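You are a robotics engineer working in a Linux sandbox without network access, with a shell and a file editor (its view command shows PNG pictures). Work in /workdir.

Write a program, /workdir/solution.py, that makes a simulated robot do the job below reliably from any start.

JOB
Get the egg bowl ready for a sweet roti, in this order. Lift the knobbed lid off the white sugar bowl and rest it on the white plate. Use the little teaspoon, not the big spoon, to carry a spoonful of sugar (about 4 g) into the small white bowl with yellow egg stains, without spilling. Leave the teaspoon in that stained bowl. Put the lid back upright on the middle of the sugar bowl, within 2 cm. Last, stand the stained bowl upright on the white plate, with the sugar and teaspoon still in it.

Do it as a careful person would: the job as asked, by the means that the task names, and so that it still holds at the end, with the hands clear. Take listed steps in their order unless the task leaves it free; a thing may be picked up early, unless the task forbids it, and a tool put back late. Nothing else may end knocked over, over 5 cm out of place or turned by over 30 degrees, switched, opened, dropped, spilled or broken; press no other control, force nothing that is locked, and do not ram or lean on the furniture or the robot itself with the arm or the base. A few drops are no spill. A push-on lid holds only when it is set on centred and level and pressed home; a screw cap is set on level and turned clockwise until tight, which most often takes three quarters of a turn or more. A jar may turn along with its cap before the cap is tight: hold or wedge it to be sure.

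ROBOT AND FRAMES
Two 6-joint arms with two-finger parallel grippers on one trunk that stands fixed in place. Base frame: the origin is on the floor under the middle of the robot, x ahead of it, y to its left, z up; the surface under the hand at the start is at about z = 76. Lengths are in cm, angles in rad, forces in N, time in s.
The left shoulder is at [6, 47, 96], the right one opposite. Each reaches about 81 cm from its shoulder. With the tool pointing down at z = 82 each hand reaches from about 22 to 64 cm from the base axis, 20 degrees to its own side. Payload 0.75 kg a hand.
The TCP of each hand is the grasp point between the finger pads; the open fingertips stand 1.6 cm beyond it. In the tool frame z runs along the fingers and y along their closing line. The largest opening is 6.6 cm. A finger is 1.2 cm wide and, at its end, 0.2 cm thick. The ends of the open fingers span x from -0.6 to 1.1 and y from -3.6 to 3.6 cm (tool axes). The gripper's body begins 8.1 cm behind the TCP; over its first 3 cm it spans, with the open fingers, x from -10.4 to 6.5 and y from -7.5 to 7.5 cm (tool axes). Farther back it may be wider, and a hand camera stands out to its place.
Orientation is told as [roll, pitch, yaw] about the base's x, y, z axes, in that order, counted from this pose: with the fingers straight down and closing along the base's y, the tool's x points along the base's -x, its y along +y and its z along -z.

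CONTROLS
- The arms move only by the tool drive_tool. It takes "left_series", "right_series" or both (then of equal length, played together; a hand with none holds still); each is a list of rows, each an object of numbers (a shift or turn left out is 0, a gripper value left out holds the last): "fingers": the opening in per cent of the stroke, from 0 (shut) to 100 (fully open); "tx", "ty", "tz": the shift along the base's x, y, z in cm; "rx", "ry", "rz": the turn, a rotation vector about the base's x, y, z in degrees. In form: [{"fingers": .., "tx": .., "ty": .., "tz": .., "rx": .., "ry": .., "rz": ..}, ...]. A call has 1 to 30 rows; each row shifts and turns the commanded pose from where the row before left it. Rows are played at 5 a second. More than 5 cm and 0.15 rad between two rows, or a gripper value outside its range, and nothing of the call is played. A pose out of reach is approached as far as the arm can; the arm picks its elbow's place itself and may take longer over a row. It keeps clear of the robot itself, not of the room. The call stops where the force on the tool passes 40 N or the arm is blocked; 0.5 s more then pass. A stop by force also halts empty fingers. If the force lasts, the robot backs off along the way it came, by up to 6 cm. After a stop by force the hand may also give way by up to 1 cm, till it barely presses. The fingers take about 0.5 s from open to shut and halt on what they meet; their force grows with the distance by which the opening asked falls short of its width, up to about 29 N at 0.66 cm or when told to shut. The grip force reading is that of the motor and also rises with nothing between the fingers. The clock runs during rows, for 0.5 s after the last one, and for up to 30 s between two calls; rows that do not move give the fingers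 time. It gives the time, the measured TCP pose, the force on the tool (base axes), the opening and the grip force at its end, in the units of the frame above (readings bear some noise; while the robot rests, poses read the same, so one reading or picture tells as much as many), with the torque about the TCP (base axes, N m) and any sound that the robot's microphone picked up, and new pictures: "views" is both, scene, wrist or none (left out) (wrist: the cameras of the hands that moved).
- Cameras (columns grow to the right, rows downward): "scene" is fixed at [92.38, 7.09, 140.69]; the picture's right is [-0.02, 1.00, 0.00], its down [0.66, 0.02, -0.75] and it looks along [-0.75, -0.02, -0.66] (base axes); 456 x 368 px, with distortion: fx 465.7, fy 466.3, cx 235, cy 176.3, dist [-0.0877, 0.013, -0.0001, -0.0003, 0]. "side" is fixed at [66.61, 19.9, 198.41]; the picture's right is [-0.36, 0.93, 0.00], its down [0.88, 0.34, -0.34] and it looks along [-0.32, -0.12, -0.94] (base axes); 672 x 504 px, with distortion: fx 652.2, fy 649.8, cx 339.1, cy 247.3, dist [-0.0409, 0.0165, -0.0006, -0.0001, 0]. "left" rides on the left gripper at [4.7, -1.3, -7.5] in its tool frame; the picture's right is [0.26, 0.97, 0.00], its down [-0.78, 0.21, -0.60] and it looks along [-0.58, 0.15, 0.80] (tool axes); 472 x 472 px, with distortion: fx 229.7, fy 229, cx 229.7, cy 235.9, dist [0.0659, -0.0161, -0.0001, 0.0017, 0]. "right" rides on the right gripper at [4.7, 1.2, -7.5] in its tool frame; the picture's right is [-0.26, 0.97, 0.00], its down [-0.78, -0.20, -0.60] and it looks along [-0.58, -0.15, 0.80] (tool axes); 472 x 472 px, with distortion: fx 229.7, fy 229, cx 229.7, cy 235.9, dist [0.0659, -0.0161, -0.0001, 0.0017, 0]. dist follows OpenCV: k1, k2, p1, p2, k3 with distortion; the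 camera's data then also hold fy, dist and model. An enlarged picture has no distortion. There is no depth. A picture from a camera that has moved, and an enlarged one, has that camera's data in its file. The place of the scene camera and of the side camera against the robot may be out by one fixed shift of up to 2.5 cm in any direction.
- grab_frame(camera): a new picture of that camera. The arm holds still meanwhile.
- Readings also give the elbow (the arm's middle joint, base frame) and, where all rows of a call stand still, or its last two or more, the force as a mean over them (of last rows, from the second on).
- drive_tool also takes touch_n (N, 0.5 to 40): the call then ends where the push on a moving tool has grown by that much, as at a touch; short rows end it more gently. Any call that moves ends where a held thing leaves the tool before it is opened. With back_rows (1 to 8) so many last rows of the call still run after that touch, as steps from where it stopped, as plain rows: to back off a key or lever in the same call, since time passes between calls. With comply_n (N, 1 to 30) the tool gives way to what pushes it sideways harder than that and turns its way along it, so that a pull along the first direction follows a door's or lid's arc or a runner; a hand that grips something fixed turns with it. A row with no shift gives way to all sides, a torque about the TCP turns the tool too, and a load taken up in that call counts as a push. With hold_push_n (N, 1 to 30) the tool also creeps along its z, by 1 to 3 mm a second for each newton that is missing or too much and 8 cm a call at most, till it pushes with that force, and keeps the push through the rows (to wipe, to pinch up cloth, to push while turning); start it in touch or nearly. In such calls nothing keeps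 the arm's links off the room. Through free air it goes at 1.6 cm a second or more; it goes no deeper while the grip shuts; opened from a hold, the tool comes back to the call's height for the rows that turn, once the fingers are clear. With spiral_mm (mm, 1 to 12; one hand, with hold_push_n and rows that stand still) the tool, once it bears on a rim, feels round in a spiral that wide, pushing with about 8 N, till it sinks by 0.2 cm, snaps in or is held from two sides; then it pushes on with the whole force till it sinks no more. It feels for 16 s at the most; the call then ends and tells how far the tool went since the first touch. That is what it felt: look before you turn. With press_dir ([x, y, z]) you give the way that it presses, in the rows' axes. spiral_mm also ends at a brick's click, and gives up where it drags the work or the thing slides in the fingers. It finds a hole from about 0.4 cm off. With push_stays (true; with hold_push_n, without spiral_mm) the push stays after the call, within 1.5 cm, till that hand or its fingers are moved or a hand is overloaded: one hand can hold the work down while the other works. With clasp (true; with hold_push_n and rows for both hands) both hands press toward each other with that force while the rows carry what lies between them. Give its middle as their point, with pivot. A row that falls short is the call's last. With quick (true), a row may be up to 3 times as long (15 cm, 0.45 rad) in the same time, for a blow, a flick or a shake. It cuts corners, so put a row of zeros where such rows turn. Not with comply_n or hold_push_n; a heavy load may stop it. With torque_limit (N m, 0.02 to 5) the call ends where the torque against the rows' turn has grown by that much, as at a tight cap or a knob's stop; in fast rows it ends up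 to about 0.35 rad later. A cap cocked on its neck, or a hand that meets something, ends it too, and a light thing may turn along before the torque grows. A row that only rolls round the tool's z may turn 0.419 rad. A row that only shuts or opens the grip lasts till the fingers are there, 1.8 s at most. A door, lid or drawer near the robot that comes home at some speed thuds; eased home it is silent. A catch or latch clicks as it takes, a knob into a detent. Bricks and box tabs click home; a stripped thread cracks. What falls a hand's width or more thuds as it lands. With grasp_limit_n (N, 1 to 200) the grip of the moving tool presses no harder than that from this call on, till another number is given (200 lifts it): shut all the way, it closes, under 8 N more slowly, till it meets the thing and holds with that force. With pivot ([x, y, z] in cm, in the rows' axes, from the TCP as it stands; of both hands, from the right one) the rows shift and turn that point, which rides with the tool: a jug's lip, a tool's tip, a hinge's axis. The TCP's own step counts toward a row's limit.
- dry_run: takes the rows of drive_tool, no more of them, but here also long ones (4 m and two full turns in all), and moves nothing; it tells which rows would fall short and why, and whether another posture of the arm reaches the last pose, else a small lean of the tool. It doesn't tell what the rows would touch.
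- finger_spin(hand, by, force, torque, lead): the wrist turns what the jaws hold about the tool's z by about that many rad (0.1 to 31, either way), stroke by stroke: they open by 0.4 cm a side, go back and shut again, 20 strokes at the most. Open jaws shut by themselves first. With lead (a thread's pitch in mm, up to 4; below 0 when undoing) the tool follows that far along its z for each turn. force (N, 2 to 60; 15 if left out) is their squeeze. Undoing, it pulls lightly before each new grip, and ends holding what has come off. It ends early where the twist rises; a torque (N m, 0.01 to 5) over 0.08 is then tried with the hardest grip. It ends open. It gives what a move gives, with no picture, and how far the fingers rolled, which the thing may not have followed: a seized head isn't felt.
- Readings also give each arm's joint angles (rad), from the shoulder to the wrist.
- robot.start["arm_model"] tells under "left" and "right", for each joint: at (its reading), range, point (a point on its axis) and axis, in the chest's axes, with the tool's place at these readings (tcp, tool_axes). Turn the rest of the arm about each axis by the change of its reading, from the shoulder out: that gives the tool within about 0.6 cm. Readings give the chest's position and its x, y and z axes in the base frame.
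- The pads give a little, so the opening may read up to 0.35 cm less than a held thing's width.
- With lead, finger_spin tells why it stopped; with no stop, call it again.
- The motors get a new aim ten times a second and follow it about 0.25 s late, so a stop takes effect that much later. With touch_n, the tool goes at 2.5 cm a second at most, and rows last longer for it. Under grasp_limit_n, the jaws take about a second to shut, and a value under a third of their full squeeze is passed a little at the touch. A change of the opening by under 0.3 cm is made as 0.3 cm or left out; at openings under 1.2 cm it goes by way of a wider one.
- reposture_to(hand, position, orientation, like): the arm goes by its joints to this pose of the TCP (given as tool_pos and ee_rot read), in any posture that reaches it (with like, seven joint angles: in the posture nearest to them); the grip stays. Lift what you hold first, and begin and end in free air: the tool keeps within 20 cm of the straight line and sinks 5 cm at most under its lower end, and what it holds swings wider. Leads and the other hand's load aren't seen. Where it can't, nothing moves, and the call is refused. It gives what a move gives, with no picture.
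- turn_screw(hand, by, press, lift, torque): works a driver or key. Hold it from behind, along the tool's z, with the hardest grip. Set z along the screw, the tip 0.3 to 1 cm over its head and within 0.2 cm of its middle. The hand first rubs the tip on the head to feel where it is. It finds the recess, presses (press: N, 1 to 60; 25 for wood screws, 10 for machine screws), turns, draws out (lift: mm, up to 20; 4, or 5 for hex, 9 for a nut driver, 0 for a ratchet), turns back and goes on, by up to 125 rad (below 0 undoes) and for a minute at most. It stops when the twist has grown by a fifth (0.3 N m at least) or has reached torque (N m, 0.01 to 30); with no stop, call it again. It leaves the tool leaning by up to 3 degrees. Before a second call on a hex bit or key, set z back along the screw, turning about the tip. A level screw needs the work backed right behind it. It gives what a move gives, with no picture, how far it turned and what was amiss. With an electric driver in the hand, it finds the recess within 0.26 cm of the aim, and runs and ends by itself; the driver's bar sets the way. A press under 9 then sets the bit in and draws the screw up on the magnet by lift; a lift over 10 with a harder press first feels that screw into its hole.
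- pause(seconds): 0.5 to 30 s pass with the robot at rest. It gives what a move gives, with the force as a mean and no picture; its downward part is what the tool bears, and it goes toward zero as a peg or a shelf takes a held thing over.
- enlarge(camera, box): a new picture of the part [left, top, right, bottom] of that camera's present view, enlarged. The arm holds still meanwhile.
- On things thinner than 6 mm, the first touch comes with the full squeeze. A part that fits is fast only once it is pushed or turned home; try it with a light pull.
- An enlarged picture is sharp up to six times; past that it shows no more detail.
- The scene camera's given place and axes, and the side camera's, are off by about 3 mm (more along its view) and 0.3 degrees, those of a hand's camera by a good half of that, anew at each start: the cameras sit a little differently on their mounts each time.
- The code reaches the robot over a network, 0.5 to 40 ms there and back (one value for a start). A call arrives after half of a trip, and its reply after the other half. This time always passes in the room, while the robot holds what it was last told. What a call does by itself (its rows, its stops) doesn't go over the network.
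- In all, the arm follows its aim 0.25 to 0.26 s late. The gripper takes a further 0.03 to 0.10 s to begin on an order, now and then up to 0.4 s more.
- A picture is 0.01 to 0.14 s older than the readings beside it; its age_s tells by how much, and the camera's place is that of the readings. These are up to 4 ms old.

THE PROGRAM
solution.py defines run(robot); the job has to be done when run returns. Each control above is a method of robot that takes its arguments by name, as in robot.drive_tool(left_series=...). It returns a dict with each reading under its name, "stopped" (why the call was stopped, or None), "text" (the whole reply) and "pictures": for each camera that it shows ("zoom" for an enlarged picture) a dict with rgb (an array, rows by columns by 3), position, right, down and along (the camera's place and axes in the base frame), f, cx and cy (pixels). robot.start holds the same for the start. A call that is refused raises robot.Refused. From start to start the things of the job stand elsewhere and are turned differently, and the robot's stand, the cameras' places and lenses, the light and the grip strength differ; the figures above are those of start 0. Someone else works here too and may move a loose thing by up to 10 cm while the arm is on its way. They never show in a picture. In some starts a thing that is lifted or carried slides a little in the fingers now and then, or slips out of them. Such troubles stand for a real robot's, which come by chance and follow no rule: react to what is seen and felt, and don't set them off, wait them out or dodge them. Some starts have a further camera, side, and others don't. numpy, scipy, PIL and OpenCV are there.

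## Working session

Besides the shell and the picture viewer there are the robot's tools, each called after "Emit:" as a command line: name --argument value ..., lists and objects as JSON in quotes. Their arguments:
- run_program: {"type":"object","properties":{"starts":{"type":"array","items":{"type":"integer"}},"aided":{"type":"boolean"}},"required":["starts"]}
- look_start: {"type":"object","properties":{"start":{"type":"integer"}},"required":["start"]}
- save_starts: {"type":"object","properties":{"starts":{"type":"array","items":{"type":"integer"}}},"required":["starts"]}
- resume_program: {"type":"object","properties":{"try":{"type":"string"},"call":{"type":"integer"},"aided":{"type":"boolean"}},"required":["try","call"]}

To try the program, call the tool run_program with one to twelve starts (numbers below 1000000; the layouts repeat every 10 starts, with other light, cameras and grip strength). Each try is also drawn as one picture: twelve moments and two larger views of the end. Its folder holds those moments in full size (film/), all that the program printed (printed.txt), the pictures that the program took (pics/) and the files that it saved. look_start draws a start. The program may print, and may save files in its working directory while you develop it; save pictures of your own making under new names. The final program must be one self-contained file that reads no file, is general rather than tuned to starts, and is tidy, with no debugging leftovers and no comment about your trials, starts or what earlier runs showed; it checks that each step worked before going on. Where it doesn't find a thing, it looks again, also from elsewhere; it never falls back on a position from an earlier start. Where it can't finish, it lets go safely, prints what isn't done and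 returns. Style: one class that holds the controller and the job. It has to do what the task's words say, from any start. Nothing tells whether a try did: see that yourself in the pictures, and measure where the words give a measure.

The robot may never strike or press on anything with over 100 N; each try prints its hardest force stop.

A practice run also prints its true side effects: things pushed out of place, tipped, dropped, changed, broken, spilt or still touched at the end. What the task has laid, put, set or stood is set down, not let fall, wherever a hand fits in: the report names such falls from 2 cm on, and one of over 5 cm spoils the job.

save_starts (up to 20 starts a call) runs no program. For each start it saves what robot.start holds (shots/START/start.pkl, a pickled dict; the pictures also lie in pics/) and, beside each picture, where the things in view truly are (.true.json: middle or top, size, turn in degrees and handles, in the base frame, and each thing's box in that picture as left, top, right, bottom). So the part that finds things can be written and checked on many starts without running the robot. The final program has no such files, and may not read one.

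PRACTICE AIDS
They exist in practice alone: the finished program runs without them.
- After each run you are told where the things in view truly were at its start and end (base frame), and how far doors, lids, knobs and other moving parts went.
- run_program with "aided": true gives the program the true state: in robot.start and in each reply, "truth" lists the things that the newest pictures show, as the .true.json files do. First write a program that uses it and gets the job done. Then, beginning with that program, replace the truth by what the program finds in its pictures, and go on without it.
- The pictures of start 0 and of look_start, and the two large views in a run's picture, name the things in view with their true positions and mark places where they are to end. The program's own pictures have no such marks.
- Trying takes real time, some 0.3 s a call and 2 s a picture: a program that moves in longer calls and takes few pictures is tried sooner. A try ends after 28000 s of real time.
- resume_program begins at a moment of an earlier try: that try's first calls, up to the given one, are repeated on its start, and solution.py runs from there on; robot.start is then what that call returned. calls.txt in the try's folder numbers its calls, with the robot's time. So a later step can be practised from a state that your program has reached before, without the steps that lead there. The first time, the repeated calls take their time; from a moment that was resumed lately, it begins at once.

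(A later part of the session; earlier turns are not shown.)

```bash
cd /workdir && wc -l core.py && sed -n 1,420p core.py
```

```text
1781 core.py
"""Sugar for a sweet roti: lid to the plate, a spoonful into the egg bowl, lid back, bowl to the plate.

Lengths are in cm, angles in rad, poses are 4 x 4 matrices in the base frame.
"""
from contextlib import contextmanager, suppress
from functools import partial
from itertools import chain, islice, product
from types import SimpleNamespace

import cv2
import numpy as np
from scipy.spatial import cKDTree
from scipy.spatial.transform import Rotation

TABLE = 76.0
HANDS = ("left", "right")
JOINTS = [0, 1, 3, 4, 5, 6]
MIRROR = {"right": np.ones(6), "left": np.array([-1.0, 1, 1, -1, 1, -1])}
DOWN = np.diag([-1.0, 1, -1, 1])

# Cross-sections (radius, height) of the round things; the lid's is drawn as it sits on the pot.
PROFILES = {
    "pot": [(0, 0), (2.5, 0), (2.7, .21), (3.42, .93), (4.22, 2.15), (4.5, 3.13), (4.33, 4.44), (3.8, 5.7),
            (3.76, 6), (3.9, 6.3), (3.9, 6.58), (3.52, 6.58), (3.49, 6.1), (3.42, 5.6), (4, 4.4), (4.2, 3.2),
            (3.9, 2), (3, 1), (2, .6), (0, .6)],
    "lid": [(0, 6.3), (2.9, 6.3), (3, 5.8), (3.2, 5.8), (3.2, 6.5), (3.81, 6.54), (3.91, 6.72), (3.77, 6.79),
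            (2.5, 7.35), (1, 7.7), (.56, 7.86), (.51, 8.16), (.83, 8.45), (1, 8.77), (.82, 9.34), (.31, 9.4),
            (0, 9.4)],
    "bowl": [(0, 0), (2.62, 0), (2.8, .31), (3.71, 1.2), (4.82, 2.66), (5.61, 4.48), (6.09, 5.93), (5.99, 6.1),
             (5.8, 6.1), (5.62, 5.76), (5.14, 4.42), (4.4, 2.7), (3.3, 1.4), (2.3, .9), (0, .9)],
    "plate": [(0, 0), (4.6, 0), (4.8, .2), (6, 1.1), (8.2, 1.7), (8.5, 1.99), (8.4, 2), (8, 1.97), (5.98, 1.54),
              (5.37, 1.18), (4.67, .66), (4, .6), (0, .6)],
}
RADIUS = {name: max(profile)[0] for name, profile in PROFILES.items()}
# The teaspoon as it lies on the table, from the handle's end to the tip: (along, half width, height).
SPOON = np.array([(-7, 0, .22), (-6.92, .25, .2), (-6.7, .41, .15), (-6.2, .47, .1), (-5, .45, .13),
                  (-4, .41, .24), (-3, .37, .42), (-2, .33, .63), (-.5, .27, .95), (1, .2, 1.2), (1.8, .19, 1.27),
                  (2.35, .3, 1.1), (2.6, .7, .98), (3.1, 1.12, .9), (3.8, 1.38, .86), (4.5, 1.42, .86),
                  (5.3, 1.3, .9), (6, 1.05, .96), (6.6, .62, 1.03), (6.88, .25, 1.08), (6.95, 0, 1.1)])

SPOON_SPINE = np.array([(u, 0, np.interp(u, SPOON[:, 0], SPOON[:, 2])) for u in np.linspace(-6.6, 2, 12)])
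SPOON_HOLLOW = np.array([(u, side * v, .8) for u, v in ((3.3, .6), (4.4, .9), (5.5, .7), (6.4, .2)) for side in (-1, 0, 1)])
SPOON_SIDES = [SPOON[[2, 5, 6, 8, 9, 13, 15, 17]] * [1, side, .7] + [0, side, 0] for side in (-1, 1)]
SPOON_BEYOND = np.array([(-9, 0, .2), (-8, 0, .2), (8, 0, 1), (9, 0, 1)])
# How the spoon leans in a vessel: (its tip beyond the vessel's axis, the tip's height, pitch in degrees).
LEANS = {"bowl": (1.4, 1.3, 38), "pot": (2.2, 2.5, 39)}
SPOON_TIP = np.array([7, 0, 1.1])
BIG_SPOON = np.diag([1.21, 1.31, 1, 1])
LABELS = {"pot": "sugar bowl", "lid": "lid", "bowl": "egg bowl", "plate": "plate", "spoon": "teaspoon"}
# The height of each thing's underside in its own frame, and of the seat that a support offers it.
FOOT = {"pot": 0, "lid": 5.8, "bowl": 0, "plate": 0, "spoon": 0}
SEAT = {"pot": 5.8, "plate": .6, None: 0}
OPENING = {"lid": 4.0, "bowl": 3.0, "spoon": 2.0}
SQUEEZE = {"lid": 200, "bowl": 13, "spoon": 200}
HOVER = {"lid": 2.5, "bowl": 2.5, "spoon": 1.2}
WIDTHS = {"lid": (.7, 2.4), "bowl": (.05, 1.2), "spoon": (.2, 1.1)}
# The share of its outline that has to lie on edges for a thing to count as seen in place, and as found anew.
SURE = {"pot": .45, "lid": .45, "bowl": .5, "plate": .5, "spoon": .4}
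FOUND = {"pot": .52, "lid": .55, "bowl": .6, "plate": .62, "spoon": .45}
WORK_MIDDLE = np.array([42, 3, TABLE])
WORK_TILES = [np.array([x, y, TABLE]) for x in (35, 54) for y in (0, -20, 20)]
WORK_GRID = np.array(list(product(range(28, 58, 3), range(-28, 38, 3), [TABLE + 3])))

# The spoon's way through the sugar: (its tip beyond the pot's axis, the tip's height, pitch in degrees).
SCOOP_HOVER = (1.5, 8.5, 35)
SCOOP_STEEP = np.array([(1.6, 6, 45), (.4, 3.6, 55.5), (.8, 1.3, 56), (2.3, 1.15, 49)])
SCOOP_FLAT = np.array([(1.9, 6, 36), (2, 3.6, 42), (2.3, 2.1, 44), (2.9, 1.6, 44)])
SCOOP_OUT = [(3.12, 1.65, 43.2), (3.42, 2.68, 35.2), (3.27, 3.8, 27.2), (2.7, 5, 21), (2.3, 6.3, 10), (2.3, 7.5, 0),
             (2.3, 9, -3)]

# Boxes in the tool frame: x from and to, half width (for the fingers, beyond the opening), z from and to.
BODY_BOXES = ((-3, 3.2, 7.5, -11.1, -8.1), (3, 6.5, 2.6, -11.1, -6.8), (-11, -3, 3, -16, -8.1), (-3.5, 4, 4, -22, -11))
FINGER_BOXES = ((-3.2, 3.4, 3.2, -8.1, -4), (-2.4, 2.8, 2.4, -4, -2.5), (-1.7, 2.1, 1.8, -2.5, -1),
                (-1.1, 1.5, 1.2, -1, .4), (-.6, 1.1, .7, .4, 1.6))
# The same for the upper arm and the forearm, each in the frame at its far end.
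LINK_BOXES = ((-9, 5, 5, -30, 4), (-4, 4, 4, -30, 4))
DECK_EDGE = np.array([(18.5, y, z) for y in range(-58, 59, 2) for z in (78, 81, 84.5)])

# Six entries of the estimated state for each of these.
SLOTS = {name: slice(6 * i, 6 * i + 6) for i, name in enumerate(
    ("left", "right", "left play", "right play", "scene", "side", "pot", "lid", "bowl", "plate", "spoon"))}
JOINT_OFFSET = np.radians([.8, 1.3, 1.8, 3, 3, 3])
SLIDE = np.array([.15, .02, .15, .01, .05, .01])
LYING = np.array([.35, .15, 0, .05, 0, .025])
LEANING = np.array([.3, .2, .15, .08, .03, .04])
NUDGE = np.array([.04, .04, .012, 0, 0, 0])
JOINT_PLAY = np.radians([.1, .12, .2, .5, .4, .4])
FIXED_CAMERA = np.array([1.5, 1.5, 1.8, .005, .005, .005])

# A joint rests this far behind its command, whichever way it went, and sags by so much besides.
JOINT_LAG = np.array([3, 4.5, 8.5, 2.5, 5.5, 2.5]) / 1000
JOINT_SAG = np.array([0, -2, 7.5, 0, 2, 0]) / 1000
BIAS_LIMIT = np.array([4, 20, 16, 3, 16, 3]) / 1000


class Setback(Exception):
    """A step has not gone as it should; it may be tried again."""


def shift(x=0.0, y=0.0, z=0.0):
    pose = np.eye(4)
    pose[:3, 3] = x, y, z
    return pose


def turn(x=0.0, y=0.0, z=0.0):
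    pose = np.eye(4)
    pose[:3, :3] = cv2.Rodrigues(np.array([x, y, z], float))[0]
    return pose


def nudge(vector):
    return shift(*vector[:3]) @ turn(*vector[3:])


def inverse(pose):
    return np.linalg.inv(pose)


def apply(pose, points):
    return np.asarray(points, float) @ pose[:3, :3].T + pose[:3, 3]


def rotation_between(a, b):
    """The rotation vector, in base axes, that turns pose a into pose b."""
    return Rotation.from_matrix(b[:3, :3] @ a[:3, :3].T).as_rotvec()


def blend(a, b, part):
    pose = turn(*(part * rotation_between(a, b))) @ a
    pose[:3, 3] = a[:3, 3] + part * (b[:3, 3] - a[:3, 3])
    return pose


def wrap(angle):
    return (angle + np.pi) % (2 * np.pi) - np.pi


def bearing(vector):
    return float(np.arctan2(vector[1], vector[0]))


def unit(vectors):
    return vectors / (np.linalg.norm(vectors, axis=-1, keepdims=True) + 1e-12)


def tool_pose(point, heading, tilt, spin=0.0):
    """Fingers down, leaning by tilt so that they point toward heading, then spun about their own axis."""
    return shift(*point) @ turn(z=heading) @ turn(y=-tilt) @ turn(z=spin) @ DOWN


def rounded(profile):
    points = np.array(profile, float)
    for _ in range(2):
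        cut = np.stack([.75 * points[:-1] + .25 * points[1:], .25 * points[:-1] + .75 * points[1:]], 1)
        points = np.vstack([points[:1], cut.reshape(-1, 2), points[-1:]])
    return points


def round_shape(profile):
    points = rounded(profile)
    along = unit(np.gradient(points, axis=0))
    solid = np.zeros((300, 300), np.uint8)
    cv2.fillPoly(solid, [np.round((points * 25 + [0, 10]) * 16).astype(np.int32)], 1, shift=4)
    return SimpleNamespace(section=np.c_[points, along[:, 1], -along[:, 0]],
                           solid=cv2.erode(solid, np.ones((3, 3), np.uint8)) > 0)


def inside(shape, points):
    radius = np.minimum(np.hypot(points[..., 0], points[..., 1]) * 25 + .5, 299).astype(int)
    return shape.solid[np.clip(points[..., 2] * 25 + 10.5, 0, 299).astype(int), radius]


def round_outline(shape, eye):
    """Points and normals of a round thing where its surface turns away from the eye."""
    angles = np.linspace(0, 2 * np.pi, 73)
    section = shape.section
    facing = (section[:, 2:3] * (np.hypot(*eye[:2]) * np.cos(angles) - section[:, :1])
              + section[:, 3:] * (eye[2] - section[:, 1:2]))
    i, j = np.nonzero(facing[:-1, :-1] * facing[1:, :-1] < 0)
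    part = (facing[i, j] / (facing[i, j] - facing[i + 1, j]))[:, None]
    k, m = np.nonzero(facing[:, :-1] * facing[:, 1:] < 0)
    cut = np.vstack([section[i] * (1 - part) + section[i + 1] * part, section[k]])
    angle = bearing(eye) + np.r_[angles[j], angles[m] + angles[1] * facing[k, m] / (facing[k, m] - facing[k, m + 1])]
    out = np.c_[np.cos(angle), np.sin(angle)]
    points, normals = np.c_[out * cut[:, :1], cut[:, 1]], np.c_[out * cut[:, 2:3], cut[:, 3]]
    keep = np.unique(np.round(points / .3), axis=0, return_index=True)[1]
    return points[keep], normals[keep]


def spoon_outline(eye):
    """Points and normals of the spoon's edge, and of its bowl's underside where that turns away from the eye."""
    loop = np.vstack([SPOON, SPOON[-2::-1] * [1, -1, 1]])
    way = np.r_[0, np.cumsum(np.linalg.norm(np.diff(loop, axis=0), axis=1))]
    edge = np.stack([np.interp(np.arange(0, way[-1], .22), way, column) for column in loop.T], 1)
    along = np.roll(edge, -1, 0) - np.roll(edge, 1, 0)
    across = unit(np.cross(along, edge - eye))
    middle, size = np.array([4.62, 0, .92]), np.array([2.25, 1.38, .8])
    ray = unit((eye - middle) / size)
    level = unit(np.cross(ray, [0, 0, 1]))
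    angles = np.linspace(0, 2 * np.pi, 44, endpoint=False)[:, None]
    ring = np.cos(angles) * level + np.sin(angles) * np.cross(ray, level)
    ring = ring[ring[:, 2] < -.45]
    return np.vstack([edge, middle + ring * size]), np.vstack([across, unit(ring / size)])


def surface(profile):
    """Points all over a round thing, about a centimetre apart at most."""
    section = rounded(profile)
    way = np.r_[0, np.cumsum(np.linalg.norm(np.diff(section, axis=0), axis=1))]
    radius, height = (np.interp(np.arange(0, way[-1], .5), way, column) for column in section.T)
    angles = np.linspace(0, 2 * np.pi, 48, endpoint=False)[:, None]
    return np.stack(np.broadcast_arrays(radius * np.cos(angles), radius * np.sin(angles), height), -1).reshape(-1, 3)


def upright(pose):
    return shift(*pose[:3, 3]) @ turn(z=bearing(pose[:, 0]))


def corners(box):
    """The lowest and the highest corner of a box given as x from and to, half width, z from and to."""
    return np.array([(box[0], -box[2], box[3]), (box[1], box[2], box[4])], float)


def finger_boxes(opening):
    return [(x0, x1, opening / 2 + y, z0, z1) for x0, x1, y, z0, z1 in FINGER_BOXES]


def spoon_pose(centre, heading, ahead, height, pitch, roll=0.0):
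    """The spoon with its tip so far ahead of a vessel's axis and so high; pitch and roll in degrees."""
    return (shift(*centre) @ turn(z=heading) @ shift(ahead, 0, height) @ turn(y=np.radians(pitch))
            @ turn(x=np.radians(roll)) @ shift(*-SPOON_TIP))


def between(points, step):
    """Points along a chain of straight lines, about a step apart."""
    points = np.array(points, float)
    parts = [np.linspace(a, b, int(np.abs(b - a).max() / step) + 2)[1:] for a, b in zip(points, points[1:])]
    return np.vstack([points[:1], *parts])


def project(view, points):
    """Pixels of points given in the camera's frame."""
    flat = points[..., :2] / np.maximum(points[..., 2:], .3)
    square = np.minimum((flat * flat).sum(-1, keepdims=True), 2.6)
    k1, k2, p1, p2 = view.dist[:4]
    gain = 1 + square * (k1 + square * k2) + 2 * p1 * flat[..., 1:] + 2 * p2 * flat[..., :1]
    return (flat * gain + square * [p2, p1]) * view.focal + view.centre


def sample(image, pixels):
    """Values of an image at pixels of any shape; zero outside it."""
    flat = np.asarray(pixels, np.float32).reshape(-1, 2)
    grid = np.vstack([flat, np.zeros((1024 - len(flat) % 1024, 2), np.float32)]).reshape(-1, 1024, 2)
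    values = cv2.remap(image, grid, None, cv2.INTER_LINEAR)
    return values.reshape((-1,) + image.shape[2:])[:len(flat)].reshape(pixels.shape[:-1] + image.shape[2:])


def edge_field(image, blur):
    """Edge directions as doubled angles, of about unit length on a clean edge whatever its contrast."""
    smooth = cv2.GaussianBlur(image, (0, 0), blur)
    gx, gy = cv2.Sobel(smooth, -1, 1, 0) / 8, cv2.Sobel(smooth, -1, 0, 1) / 8
    xx, yy, xy = (gx * gx).mean(2), (gy * gy).mean(2), (gx * gy).mean(2)
    power = xx + yy
    scale = .7 * power + np.minimum(cv2.GaussianBlur(power, (0, 0), 2.5 * blur), 2 * power) + 1 / blur ** 2
    return np.dstack([(xx - yy) / scale, 2 * xy / scale])


def doubled(normals):
    return np.stack([normals[..., 0] ** 2 - normals[..., 1] ** 2, 2 * normals[..., 0] * normals[..., 1]], -1)


class SweetRoti:
    """The controller of both arms, the estimate of where things are, and the job."""

    def __init__(self, robot):
        self.robot = robot
        self.now = robot.start
        self.arms = {hand: self.measure_arm(hand) for hand in HANDS}
        self.shapes = {name: round_shape(profile) for name, profile in PROFILES.items()}
        self.surfaces = {name: surface(profile) for name, profile in PROFILES.items()}
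        self.surfaces["spoon"] = spoon_outline(np.array([0, 60, 20]))[0]
        self.things = {}
        self.just_seen = set()
        self.table_points = []
        self.grips = {}
        self.sugar = "pot"
        self.sugar_seen = False
        self.bare_looks = 0
        self.pouring_place = None
        self.mean = np.zeros(6 * len(SLOTS))
        self.cov = np.eye(len(self.mean)) * 1e-8
        for hand in HANDS:
            self.forget(hand, JOINT_OFFSET)
            self.forget(hand + " play", JOINT_PLAY)
        for camera in ("scene", "side"):
            self.forget(camera, FIXED_CAMERA)
        self.fixed = [self.view(camera, picture) for camera, picture in robot.start["pictures"].items()
                      if camera in ("scene", "side")]

    # ------------------------------------------------------------------ kinematics

    def measure_arm(self, hand):
        model = self.now["arm_model"][hand]
        shoulder, elbow, wrist = np.array(model["point"])[[1, 3, 5]]
        upper = elbow - shoulder
        return SimpleNamespace(
            shoulder=shoulder + self.now["chest position"], limits=np.array(model["range"])[JOINTS],
            upper=np.linalg.norm(upper), fore=np.linalg.norm(wrist - elbow),
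            hand=np.linalg.norm(model["tcp"] - wrist),
            crook=np.arctan2(upper[:2] @ [model["axis"][1][1], -model["axis"][1][0]], upper[2]) - model["at"][1],
            command=None, bias=np.zeros(6), seen_at=None, sighted=False)

    def links(self, hand, joints):
        """The frames at the far ends of the upper arm, the forearm and the hand."""
        arm, q = self.arms[hand], joints * MIRROR[hand]
        elbow = shift(*arm.shoulder) @ turn(z=q[0]) @ turn(y=q[1] + arm.crook) @ shift(z=arm.upper)
        wrist = elbow @ turn(y=q[2] - arm.crook) @ shift(z=arm.fore)
        return elbow, wrist, wrist @ turn(z=q[3]) @ turn(y=q[4]) @ turn(z=q[5]) @ shift(z=arm.hand)

    def forward(self, hand, joints):
        return self.links(hand, joints)[2]

    def solve(self, hand, pose, near=None):
        """Joint angles for a pose, elbow up; None where the arm is too short.

        Near a straight wrist the fingers' direction gives a little, so that the forearm need not whirl.
        """
        arm, pointing = self.arms[hand], pose[:3, 2]
        for _ in range(2):
            wrist = pose[:3, 3] - arm.hand * pointing - arm.shoulder
            span = np.linalg.norm(wrist)
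            if not 12 < span < arm.upper + arm.fore:
                return None
            bend = np.arccos((span ** 2 - arm.upper ** 2 - arm.fore ** 2) / (2 * arm.upper * arm.fore))
            lean = (np.arctan2(np.hypot(*wrist[:2]), wrist[2])
                    - np.arctan2(arm.fore * np.sin(bend), arm.upper + arm.fore * np.cos(bend)))
            forearm = turn(z=bearing(wrist)) @ turn(y=lean + bend)
            a, b, c = (forearm.T @ pose)[:3, 2]
            roll = .5 * np.arctan2(2 * a * b, a * a - b * b + 6e-4)
            if near is not None and abs(roll - near[3] * MIRROR[hand][3]) > 2:
                roll -= np.pi * np.sign(roll - near[3] * MIRROR[hand][3])
            pitch = np.arctan2(a * np.cos(roll) + b * np.sin(roll), c)
            palm = forearm @ turn(z=roll) @ turn(y=pitch)
            pointing = palm[:3, 2]
        spin = bearing((palm.T @ pose)[:, 0])
        return np.array([bearing(wrist), lean - arm.crook, bend + arm.crook, roll, pitch, spin]) * MIRROR[hand]

    def offsets(self, hand, state=None):
        state = self.mean if state is None else state
        return state[SLOTS[hand]] + state[SLOTS[hand + " play"]]

    def room(self, hand, joints):
        """How far true joint angles are from the joints' stops and from a stretched arm."""
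        if joints is None:
            return -1.0
        arm, read = self.arms[hand], joints - self.offsets(hand)
        return min((read - arm.limits[:, 0]).min(), (arm.limits[:, 1] - read).min(),
                   min(joints[2], read[2]) - arm.crook - .25)

    def read_joints(self, hand, reading=None):
        return np.array((reading or self.now)[hand + "_joint angles"])[JOINTS]

    def read_pose(self, hand, reading=None):
        reading = reading or self.now
        roll, pitch, yaw = reading[hand + "_ee_rot"]
        return shift(*reading[hand + "_tool_pos"]) @ turn(z=yaw) @ turn(y=pitch) @ turn(x=roll) @ DOWN

    def joints(self, hand):
        return self.read_joints(hand) + self.offsets(hand)

    def tool(self, hand, reading=None, state=None):
        """Where the hand truly is."""
        return self.forward(hand, self.read_joints(hand, reading) + self.offsets(hand, state))

    def heading(self, hand, point):
        return bearing(point - self.arms[hand].shoulder)

    def outward(self, hand, point, tilt, spin=0.0):
        """The pose at a point with the fingers leaning away from the shoulder."""
        return tool_pose(point, self.heading(hand, point), tilt, spin)

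    def aim(self, hand, local, target, tilt, spin=0.0):
        """The outward pose that brings a point of the tool frame to a target."""
        point = np.array(target, float)
        for _ in range(6):
            point = point + target - apply(self.outward(hand, point, tilt, spin), local)
        return self.outward(hand, point, tilt, spin)

    def joint_path(self, hand, poses, near=None):
        """Joint angles for poses that follow each other closely; None if the arm cannot pass through them."""
        keys = []
        for pose in poses:
            near = self.solve(hand, pose, near)
            if self.room(hand, near) < 0 or (keys and np.abs(near - keys[-1]).max() > 1.5):
                return None
            keys.append(near)
        return keys

    # ------------------------------------------------------------------ motion

    def command_for(self, hand, joints, way):
        """The command under which the joints come to rest at these readings, having gone the given way."""
        arm, fore = self.arms[hand], joints[1] + joints[2]
        load = np.sin([joints[1] + arm.crook, fore, fore + joints[4] * np.cos(joints[3])]) @ [.45, .4, .15]
        shoulder = load * np.eye(6)[1]
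        command = joints - JOINT_SAG - .038 * shoulder - arm.bias + way * (JOINT_LAG + .023 * np.abs(shoulder))
        return np.clip(command, *(arm.limits + [.01, -.01]).T)

    def anchor(self, hand):
        """Give the arm an absolute command where it stands, so that relative rows can be counted from it."""
        arm = self.arms[hand]
        arm.command = self.command_for(hand, self.read_joints(hand), 0)
        pose = self.forward(hand, arm.command)
        with suppress(self.robot.Refused):
            self.now = self.robot.reposture_to(
                hand=hand, position=pose[:3, 3].tolist(), like=np.insert(arm.command, 2, 0).tolist(),
                orientation=Rotation.from_matrix((pose @ DOWN)[:3, :3]).as_euler("xyz").tolist())

    def play(self, hand, commands):
```

```bash
cd /workdir && sed -n 420,860p core.py
```

```text
    def play(self, hand, commands):
        """Send joint commands as rows."""
        arm = self.arms[hand]
        rows, before = [], self.forward(hand, arm.command)
        for command in commands:
            pose = self.forward(hand, command)
            step = np.r_[pose[:3, 3] - before[:3, 3], np.degrees(rotation_between(before, pose))]
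            parts = int(np.ceil(max(np.linalg.norm(step[:3]) / 4.8, np.linalg.norm(step[3:]) / 8.3, 1)))
            rows += [dict(zip(("tx", "ty", "tz", "rx", "ry", "rz"), (step / parts).tolist())) for _ in range(parts)]
            before = pose
        arm.command = commands[-1]
        while self.just_seen:
            self.unsettle(self.just_seen.pop())
        for first in range(0, len(rows), 30):
            self.now = self.robot.drive_tool(**{hand + "_series": rows[first:first + 30]})
            if self.now["stopped"]:
                arm.command = None
                raise Setback("the %s arm was stopped: %s" % (hand, self.now["stopped"]))

    def follow(self, hand, keys, speed):
        """Go through true joint angles at up to `speed` cm a row, easing in and out and leading each joint's lag."""
        if self.arms[hand].command is None:
            self.anchor(hand)
        keys = np.vstack([self.read_joints(hand), np.array(keys) - self.offsets(hand)])
        length = np.r_[0, np.cumsum(np.linalg.norm(np.diff(keys, axis=0) * [55, 45, 30, 15, 18, 12], axis=1) + 1e-6)]
        count = int(np.ceil(1.5 * length[-1] / speed)) + 1
        calls = int(np.ceil(count / 28))
        part = np.arange(1, count // calls + 1) / (count // calls)
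        for call in range(calls):
            along = length[-1] * (call + part * part * (3 - 2 * part)) / calls
            path = np.stack([np.interp(along, length, column) for column in keys.T], 1)
            commands, resting, way = [], self.read_joints(hand), np.zeros(6)
            for point, ahead in zip(path, np.vstack([path[1:], path[-1]])):
                moves = np.abs(ahead - resting) > .0015
                way = np.where(moves, np.sign(ahead - resting), way)
                resting = np.where(moves, ahead, resting)
                commands.append(self.command_for(hand, point, way))
            self.play(hand, commands)

    def go(self, hand, keys, speed=3.0, within=2.0, free=True):
        """Follow joint angles. In free air the miss teaches the arm's bias, and is trimmed to `within` cm."""
        arm, goal = self.arms[hand], keys[-1]
        self.follow(hand, keys, speed)
        for trim in range(5 if free else 0):
            a, b = self.tool(hand), self.forward(hand, goal)
            miss = max(np.linalg.norm(a[:3, 3] - b[:3, 3]), 8 * np.linalg.norm(rotation_between(a, b)))
            if miss > 2:
                arm.command = None
                if trim:
                    raise Setback("the %s arm does not get where it should" % hand)
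            else:
                lesson = (.4 if trim else .2) * np.clip(self.joints(hand) - goal, -.012, .012)
                arm.bias = np.clip(arm.bias + lesson, -BIAS_LIMIT, BIAS_LIMIT)
            if miss < within or trim == 4:
                return
            self.follow(hand, [goal], .5)

    def grip(self, hand, opening, rows=3, force=200):
        series = [{"fingers": min(100 * opening / 6.6, 100)}] * rows
        self.now = self.robot.drive_tool(grasp_limit_n=force, **{hand + "_series": series})
        if self.now["stopped"]:
            self.arms[hand].command = None
        return self.now[hand + "_gripper_width"]

    # ------------------------------------------------------------------ estimate

    def forget(self, name, spread):
        slot = SLOTS[name]
        self.mean[slot] = 0
        self.cov[slot, :] = self.cov[:, slot] = 0
        self.cov[slot, slot] = np.diag(np.square(spread) + 1e-8)

    def put(self, name, pose, spread, holder=None):
        """Believe a thing to be at a pose, give or take `spread` in its own axes, riding with its holder."""
        local = inverse(self.frame(holder)) @ pose
        self.things[name] = SimpleNamespace(holder=holder, pose=local)
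        self.forget(name, spread)

    def loosen(self, name, spread, about=None):
        """Allow for a thing having moved by `spread`, given in the axes of the pose `about`."""
        local = np.eye(4) if about is None else inverse(self.frame(name)) @ about
        axes = local[:3, :3]
        ways = np.block([[axes, np.cross(local[:3, 3], axes.T).T], [np.zeros((3, 3)), axes]]) * spread
        self.cov[SLOTS[name], SLOTS[name]] += ways @ ways.T

    def frame(self, name, reading=None, state=None):
        """The pose of a hand or a thing."""
        state = self.mean if state is None else state
        if name is None:
            return np.eye(4)
        if name in HANDS:
            return self.tool(name, reading, state)
        thing = self.things[name]
        return self.frame(thing.holder, reading, state) @ thing.pose @ nudge(state[SLOTS[name]])

    def where(self, name, point=(0, 0, 0)):
        return apply(self.frame(name), point)

    def foot(self, name):
        return self.where(name, (0, 0, FOOT[name]))

    def slots(self, name):
        """The entries of the state that the pose of a camera, hand or thing depends on."""
        if name is None:
            return set()
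        own = set(range(SLOTS[name].start, SLOTS[name].stop))
        if name in HANDS:
            return own | self.slots(name + " play")
        return own | (self.slots(self.things[name].holder) if name in self.things else set())

    def view(self, camera, picture):
        placed = np.eye(4)
        u, _, v = np.linalg.svd(np.c_[picture["right"], picture["down"], picture["along"]])
        placed[:3, :3], placed[:3, 3] = u @ v, picture["position"]
        image = np.asarray(picture["rgb"], np.float32)
        view = SimpleNamespace(
            camera=camera, reading=self.now, image=image, smooth=cv2.GaussianBlur(image, (0, 0), 1.0),
            placed=inverse(self.read_pose(camera)) @ placed if camera in HANDS else placed,
            focal=np.array([picture["f"], picture.get("fy", picture["f"])]),
            centre=np.array([picture["cx"], picture["cy"]]), dist=np.array(picture.get("dist", np.zeros(5))),
            clear=np.zeros(image.shape[:2], np.float32))
        view.clear[3:-3, 3:-3] = 1
        if camera in HANDS:
            self.mask_fingers(view)
            self.loosen_play(camera)
        view.screens = [part for hand in HANDS if hand != camera for part in self.screens(hand, self.joints(hand))]
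        view.edges = edge_field(image, 1.0)
        view.wide_edges = edge_field(image, 1.8) * view.clear[..., None]
        return view

    def mask_fingers(self, view):
        half = view.reading[view.camera + "_gripper_width"] / 2
        for side in (-1, 1):
            corners = [(x, side * (half + y), z) for z, xs, ys in (
                (1.65, (-.35, .95), (-.05, .5)), (-3, (-1.5, 2.2), (-.05, 2.4)), (-5.8, (-2, 2.9), (-.05, 4.5)))
                for x in xs for y in ys]
            pixels = project(view, apply(inverse(view.placed), corners))
            cv2.fillConvexPoly(view.clear, cv2.convexHull(np.round(pixels).astype(np.int32)), 0)

    def screens(self, hand, joints):
        """Boxes round an arm, which may stand in a camera's way: the pose of each link, and its boxes' corners."""
        gripper = [*BODY_BOXES, *finger_boxes(self.now[hand + "_gripper_width"])]
        return [(pose, np.array([corners(box) for box in boxes]))
                for pose, boxes in zip(self.links(hand, joints), (LINK_BOXES[:1], LINK_BOXES[1:], gripper))]

    def unscreened(self, view, points, screens=None):
        """Which points no arm hides from a camera."""
        keep, eye = np.ones(len(points), bool), self.eye(view)[:3, 3]
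        for pose, boxes in screens or view.screens:
            local = apply(inverse(pose), points)
            parts = (boxes[:, :, None] - local) / (apply(inverse(pose), eye) - local + 1e-9)
            keep &= (np.maximum(parts.min(1).max(2), 0) > np.minimum(parts.max(1).min(2), 1)).all(0)
        return keep

    def loosen_play(self, hand):
        """What was learnt about the joints' play holds only near the posture in which it was seen."""
        arm, slot, joints = self.arms[hand], SLOTS[hand + " play"], self.read_joints(hand)
        keep = 0.0 if arm.seen_at is None else .97 * np.exp(-np.linalg.norm(joints - arm.seen_at) / 1.5)
        arm.seen_at = joints
        self.mean[slot] *= keep
        self.cov[slot, :] *= keep
        self.cov[:, slot] *= keep
        self.cov[slot, slot] += np.diag((1 - keep ** 2) * JOINT_PLAY ** 2)

    def eye(self, view, state=None):
        state = self.mean if state is None else state
        if view.camera in HANDS:
            return self.tool(view.camera, view.reading, state) @ view.placed
        error = state[SLOTS[view.camera]]
        return shift(*error[:3]) @ view.placed @ turn(*error[3:])

    def pixels(self, view, points):
        return project(view, apply(inverse(self.eye(view)), points))

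    def unhidden(self, points, eye, poses):
        """Which points none of the round things at these poses hides from the eye."""
        rays = points[:, None] + unit(eye - points)[:, None] * np.linspace(.3, 4.4, 60)[:, None] ** 2
        keep = np.ones(len(points), bool)
        for name in poses.keys() & self.shapes.keys():
            keep &= ~inside(self.shapes[name], apply(inverse(poses[name]), rays)).any(1)
        return keep

    def contour(self, name, eye, poses):
        """Points and normals, in its own frame, of what the eye sees of a thing's outline."""
        own = apply(inverse(poses[name]), eye)
        points, normals = spoon_outline(own) if name == "spoon" else round_outline(self.shapes[name], own)
        end_on = name == "spoon" and abs(unit(own)[0]) > .87
        keep = self.unhidden(apply(poses[name], points), eye, poses) & (not end_on)
        return points[keep], normals[keep]

    def outline(self, view, names, state):
        """The outlines of things in a view as far as other things leave them, and how they move with the state."""
        eye = self.eye(view, state)
        poses = {name: self.frame(name, view.reading, state) for name in self.things}
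        parts = []
        for index, name in enumerate(names):
            seen = inverse(eye) @ poses[name]
            points, normals = self.contour(name, eye[:3, 3], poses)
            ahead = apply(seen, points)[:, 2] > 2
            points, normals = points[ahead], normals[ahead]
            moves = np.zeros((len(points), 3, len(state)))
            for i in self.slots(name) | self.slots(view.camera):
                tried = state.copy()
                tried[i] += 1e-4
                moved = inverse(self.eye(view, tried)) @ self.frame(name, view.reading, tried)
                moves[:, :, i] = apply((moved - seen) / 1e-4, points)
            parts.append((apply(seen, points), normals @ seen[:3, :3].T, moves, np.full(len(points), index)))
        points, normals, moves, owner = (np.concatenate(part) for part in zip(*parts))
        pixels = project(view, points)
        lens = np.stack([(project(view, points + 1e-3 * axis) - pixels) / 1e-3 for axis in np.eye(3)], -1)
        across = unit(np.einsum("nij,nj->ni", lens, normals))
        return SimpleNamespace(points=points, moves=moves, owner=owner, pixels=pixels, across=across,
                               slope=np.einsum("ni,nij,njk->nk", across, lens, moves),
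                               open=self.unscreened(view, apply(eye, points)))

    def find_edges(self, view, line, reach):
        """For each outline point: the way to the best edge across it, that edge's worth, and whether it is in sight."""
        steps = np.arange(-reach - .5, reach + .51, .5)
        comb = line.pixels[:, None] + line.across[:, None] * steps[:, None]
        along = (line.across[:, ::-1] * [1, -1])[:, None]
        colours = sum(sample(view.smooth, comb + k * along) for k in (-1.5, 0, 1.5)) / 3
        rise = np.linalg.norm(colours[:, 2:] - colours[:, :-2], axis=2)
        agree = (sample(view.edges, comb[:, 1:-1]) * doubled(line.across)[:, None]).sum(2)
        peak = (rise[:, 1:-1] >= rise[:, 2:]) & (rise[:, 1:-1] > rise[:, :-2])
        worth = peak * np.clip(agree[:, 1:-1] / .6, 0, 1) * (sample(view.clear, comb[:, 2:-2]) > .99)
        best = (worth * rise[:, 1:-1] ** .3 * np.exp(-.5 * (steps[2:-2] / reach) ** 2)).argmax(1)
        rows = np.arange(len(best))
        a, b, c = (rise[rows, best + k] for k in range(3))
        gap = steps[best + 2] + .5 * np.clip(.5 * (a - c) / (a - 2 * b + c - 1e-6), -1, 1)
        sight = (sample(view.clear, line.pixels) > .99) & line.open
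        return gap, worth[rows, best] * sight, sight

    def guesses(self, view, names, root):
        """A few states, out of all that are likely, at which the outlines lie best on the picture's edges."""
        line = self.outline(view, names, self.mean)
        size = np.array(view.clear.shape[::-1])
        near = np.nonzero((np.abs(line.pixels - size / 2) < size / 2 + 40).all(1) & line.open)[0]
        if len(near) < 12:
            return []
        random = np.random.default_rng(0)
        near = random.permutation(near)[:160]
        _, sway, axes = np.linalg.svd(line.slope[near] @ root / np.sqrt(len(near)), full_matrices=False)
        count = int((sway > .5).sum())
        if sway[0] < 1:
            return [self.mean]
        sway, axes = sway[:count], root @ axes[:count].T
        moves = (line.moves[near] @ axes).reshape(-1, count).astype(np.float32)
        wanted = doubled(line.across[near])
        tries = random.normal(size=(int(np.clip(60 * np.prod(np.maximum(sway / 1.5, 1)), 400, 8000)), count)) * 1.2
        for step in (4, 3, 2, 1.4, 1, .7):
            points = line.points[near] + (tries.astype(np.float32) @ moves.T).reshape(len(tries), -1, 3)
            score = (sample(view.wide_edges, project(view, points)) * wanted).sum((1, 2)) - .5 * (tries ** 2).sum(1)
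            leaders = []
            for i in np.argsort(-score)[:600]:
                if len(leaders) < 12 and all(np.linalg.norm((tries[i] - k) * sway) > max(step, 2.5) for k in leaders):
                    leaders.append(tries[i])
            noise = random.normal(size=(len(leaders) * 60, count)) * np.minimum(.6, step / sway / np.sqrt(count / 2))
            tries = np.vstack([leaders, np.repeat(leaders, 60, 0) + noise])
        return [self.mean + axes @ leader for leader in leaders[:3]]

    def refine(self, view, names, state, root):
        """Draw the outlines onto the picture's edges, starting from a state."""
        z = np.linalg.solve(root, state - self.mean)
        for reach in (4, 3, 2):
            line = self.outline(view, names, self.mean + root @ z)
            gap, worth, sight = self.find_edges(view, line, reach)
            slope, begin = line.slope @ root, z
            for _ in range(4):
                miss = gap - slope @ (z - begin)
                weight = worth / (1 + (miss / (.3 * reach)) ** 2) / 2.0 ** 2
                sure = slope.T @ (slope * weight[:, None]) + np.eye(len(z))
                z = z + np.linalg.solve(sure, slope.T @ (weight * miss) - z)
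        hit = worth * np.exp(-.5 * ((gap - slope @ (z - begin)) / 1.0) ** 2)
        total = np.bincount(line.owner, minlength=len(names))
        seen = np.bincount(line.owner, sight, len(names))
        hits = np.bincount(line.owner, hit, len(names))
        return SimpleNamespace(state=self.mean + root @ z, cov=root @ np.linalg.solve(sure, root.T),
                               score=hit.sum() - .3 * sight.sum() - z @ z, strain=float(np.sqrt(z @ z)),
                               sight=dict(zip(names, seen / np.maximum(total, 1))), points=dict(zip(names, seen)),
                               match=dict(zip(names, hits / np.maximum(seen, 1))))

    def root(self):
        return np.linalg.cholesky(self.cov + 1e-10 * np.eye(len(self.mean)))

    def fit(self, view, names, hints=()):
        """The best agreement of the estimate with a picture; None if the things are out of its view."""
        root = self.root()
        fits = [self.refine(view, names, state, root) for state in (*self.guesses(view, names, root), *hints)]
        return max(fits, key=lambda fit: fit.score, default=None)

    def accept(self, fit):
        self.mean, self.cov = fit.state, (fit.cov + fit.cov.T) / 2

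    def picture(self, camera):
        return self.view(camera, self.robot.grab_frame(camera=camera)["pictures"][camera])

    def close_up(self, whole, point, radius):
        """An enlarged picture of a fixed camera round a point; None if the point is out of its view."""
        seen = apply(inverse(self.eye(whole)), point)
        middle, half = project(whole, seen), radius * whole.focal[0] / max(seen[2], 1)
        size = np.array(whole.clear.shape[::-1])
        if not ((middle > 0) & (middle < size)).all():
            return None
        box = np.r_[np.maximum(middle - half, 0), np.minimum(middle + half, size)].astype(int).tolist()
        return self.view(whole.camera, self.robot.enlarge(camera=whole.camera, box=box)["pictures"]["zoom"])

    # ------------------------------------------------------------------ search

    def riders(self, name):
        """A thing and what rests on it."""
        return [name] + [other for other, thing in self.things.items() if thing.holder == name]

    def edge_rating(self, view, name, base):
        """Rates places by how well a thing's outline lies on edges there."""
        poses = {name: base, **{part: base @ self.things[part].pose
                                for part in self.riders(name)[1:] if part in self.shapes}}

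        def rate(eye, swept):
            eye = apply(base, (0, 0, 100)) if name == "spoon" else eye
            lines = [(poses[part], *self.contour(part, eye, poses)) for part in poses]
            points = np.vstack([apply(pose, points) for pose, points, _ in lines])
            along = np.cross(np.vstack([normals @ pose[:3, :3].T for pose, _, normals in lines]), unit(points - eye))
            some = slice(None, None, len(points) // 50 + 1)
            pixels = swept(points[some])
            tangents = unit(swept(points[some] + .1 * along[some])[0] - pixels[0])
            return -np.einsum("oypk,ypk->oy", sample(view.wide_edges, pixels), doubled(tangents)) / pixels.shape[2]
        return rate

    def steel_rating(self, view, base, middle):
        """Rates places by how much a spoon there would be glinting steel with bare table on both sides."""
        scale = view.focal[0] / max(np.linalg.norm(self.eye(view)[:3, 3] - middle), 15)
        grey = view.image.mean(2)
        ground = cv2.medianBlur(grey.astype(np.uint8), int(2.8 * scale) * 2 + 1).astype(np.float32)
        fine, coarse = (cv2.GaussianBlur(grey, (0, 0), max(.6, .06 * scale) + more) for more in (0, .25 * scale))
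        glint, contrast = (np.clip(cv2.GaussianBlur(image, (0, 0), max(.5, .12 * scale)), 0, 1) for image in (
            np.abs(fine - coarse) / (.06 * ground + 4), np.minimum(np.abs(grey - ground) / (.2 * ground + 12), 1)))
        neutral = np.clip(2 - np.ptp(view.smooth, axis=2) / (.2 * view.smooth.max(2) + 8), 0, 1) * view.clear
        for name in self.things.keys() & self.shapes.keys():
            seen = apply(inverse(self.eye(view)) @ self.frame(name, view.reading), self.surfaces[name][::5] * 1.04)
            if seen[:, 2].min() > 2:
                cv2.fillConvexPoly(neutral, cv2.convexHull(np.round(project(view, seen)).astype(np.int32)), 0)
        steel = (.7 * glint + .3 * contrast) * neutral
        bare = (1 - .4 * (glint + contrast)) * neutral * np.clip(view.smooth.max(2) / 20 - 3, 0, 1)

        def rate(_, swept):
            handle, bowl, ends = (sample(steel, swept(apply(base, part))).mean(2)
                                  for part in (SPOON_SPINE, SPOON_HOLLOW, SPOON_BEYOND))
            sides = np.minimum(*(sample(bare, swept(apply(base, part))).mean(2) for part in SPOON_SIDES))
            return (handle + bowl + np.minimum(handle, bowl)) / 3 + .8 * np.minimum(sides / .7 - 1, 0) - .25 * ends
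        return rate

    def scan(self, view, name, base, middle, reach):
        """The places within `reach` of a middle that suit a thing posed there as `base`, the best first."""
        eye = self.eye(view)
        back, size = inverse(eye), np.array(view.clear.shape[::-1])
        yaws = np.arange(0, 2 * np.pi, np.pi / 36) if name == "spoon" else [0.0]
        turns = np.array([turn(z=yaw)[:3, :3].T for yaw in yaws])
        steps = np.linspace(-2, 2, 15)[1:] - 1 / 7
        offsets = np.stack(np.meshgrid(steps, steps), -1).reshape(-1, 2).astype(np.float32)
        cells = np.arange(-4 * np.ceil(reach / 4 - .5), reach + 2, 4)
        lying_spoon = name == "spoon" and base[2, 2] > .99
        rate = self.steel_rating(view, base, middle) if lying_spoon else self.edge_rating(view, name, base)

        def swept(cell, points):
            """The pixels of points under every offset and yaw round a cell."""
            pixels, *beside = (project(view, apply(back, points @ turns + cell + way)) for way in (0, *np.eye(3)[:2]))
            return pixels.astype(np.float32) + np.tensordot(offsets, (beside - pixels).astype(np.float32), 1)

        found = []
        for cell in (middle + [x, y, 0] for x in cells for y in cells if np.hypot(x, y) < reach + 2):
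            centre = apply(back, cell)
            if centre[2] > 3 and (np.abs(project(view, centre) - size / 2) < .6 * size).all():
                score = rate(eye[:3, 3] - cell, partial(swept, cell))
                best, yaw = np.unravel_index(score.argmax(), score.shape)
                found.append((score[best, yaw], shift(*cell + [*offsets[best], 0]) @ turn(z=yaws[yaw]) @ base))
        places = []
        for score, pose in sorted(found, key=lambda item: -item[0]):
            if all(np.abs(pose - other).max() > .8 for _, other in places):
                places.append((score, pose))
        return places

    def colouring(self, view, name):
        """The share of a round thing's visible surface that has its colour: yellow inside the bowl, else white."""
        eye, poses = self.eye(view)[:3, 3], {other: self.frame(other, view.reading) for other in self.things}
        points = self.surfaces[name][::3]
        if name == "bowl":
            points = points[(points[:, 2] < 5) & inside(self.shapes[name], points - [0, 0, .2])]
        elif name == "pot":
            points = points[~inside(self.shapes[name], points * [1.04, 1.04, 1])]
        points = apply(poses[name], points)
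        pixels = self.pixels(view, points[self.unhidden(points, eye, poses) & self.unscreened(view, points)])
        colours = sample(view.smooth, pixels[sample(view.clear, pixels) > .99]) if len(pixels) else []
        if len(colours) < 10:
            return 0.0
        red, green, blue = colours.T
        tint = np.ptp(colours, axis=1) / (colours.max(1) + 1)
        if name == "bowl":
            return float(np.mean((tint > .2) & (green > blue) & (red > .9 * green)))
        return float(np.mean((tint < .22) & (colours.max(1) > 70)))

    def unsettle(self, name, far=False):
        """Allow for a held thing sliding in the fingers, and for any other lying a little off."""
        for part in self.riders(name) if far else [name]:
            holder = self.things[part].holder
            if holder in HANDS:
                self.loosen(part, (3.5 if far else 1) * SLIDE, self.tool(holder))
            elif part == "spoon":
                self.loosen(part, (3.5 if far else 1) * (LEANING if holder else LYING))
            else:
                self.loosen(part, (12 if far else 1) * NUDGE)

    def glints(self, view, state):
        """A state, changed so that the spoon lies where steel glints near its place on the table."""
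        with self.supposing(state):
            places = self.scan(view, "spoon", np.eye(4), np.r_[self.where("spoon")[:2], TABLE], 2)
        for _, pose in places[:1]:
            change, hint = inverse(self.things["spoon"].pose) @ pose, state.copy()
            hint[SLOTS["spoon"]] = *change[:3, 3], *rotation_between(np.eye(4), change)
            yield hint

    def patient_fit(self, view, names):
        """A fit in which a thing that matches poorly, and was not just seen, may be farther off than expected."""
        fit = self.fit(view, names)
        for name in sorted(set(names) - self.just_seen):
            lying = name == "spoon" and self.things[name].holder is None
            restless = name in {"spoon", *self.held()}
            enough = 30 if restless else 55
            if fit and fit.points[name] > enough and fit.match[name] < SURE[name] + .1 * restless + .07 * lying:
                cov = self.cov.copy()
                self.unsettle(name, far=True)
                wider = self.fit(view, names, self.glints(view, fit.state) if lying else ())
                bar = max(FOUND[name], fit.match[name] + .08)
                if wider and wider.points[name] > enough and wider.match[name] > bar:
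                    fit = wider
                else:
                    self.cov = cov
        return fit

    def observe(self, view):
        """Correct the estimate by a picture. Returns the things that it shows where they are believed to be.
```

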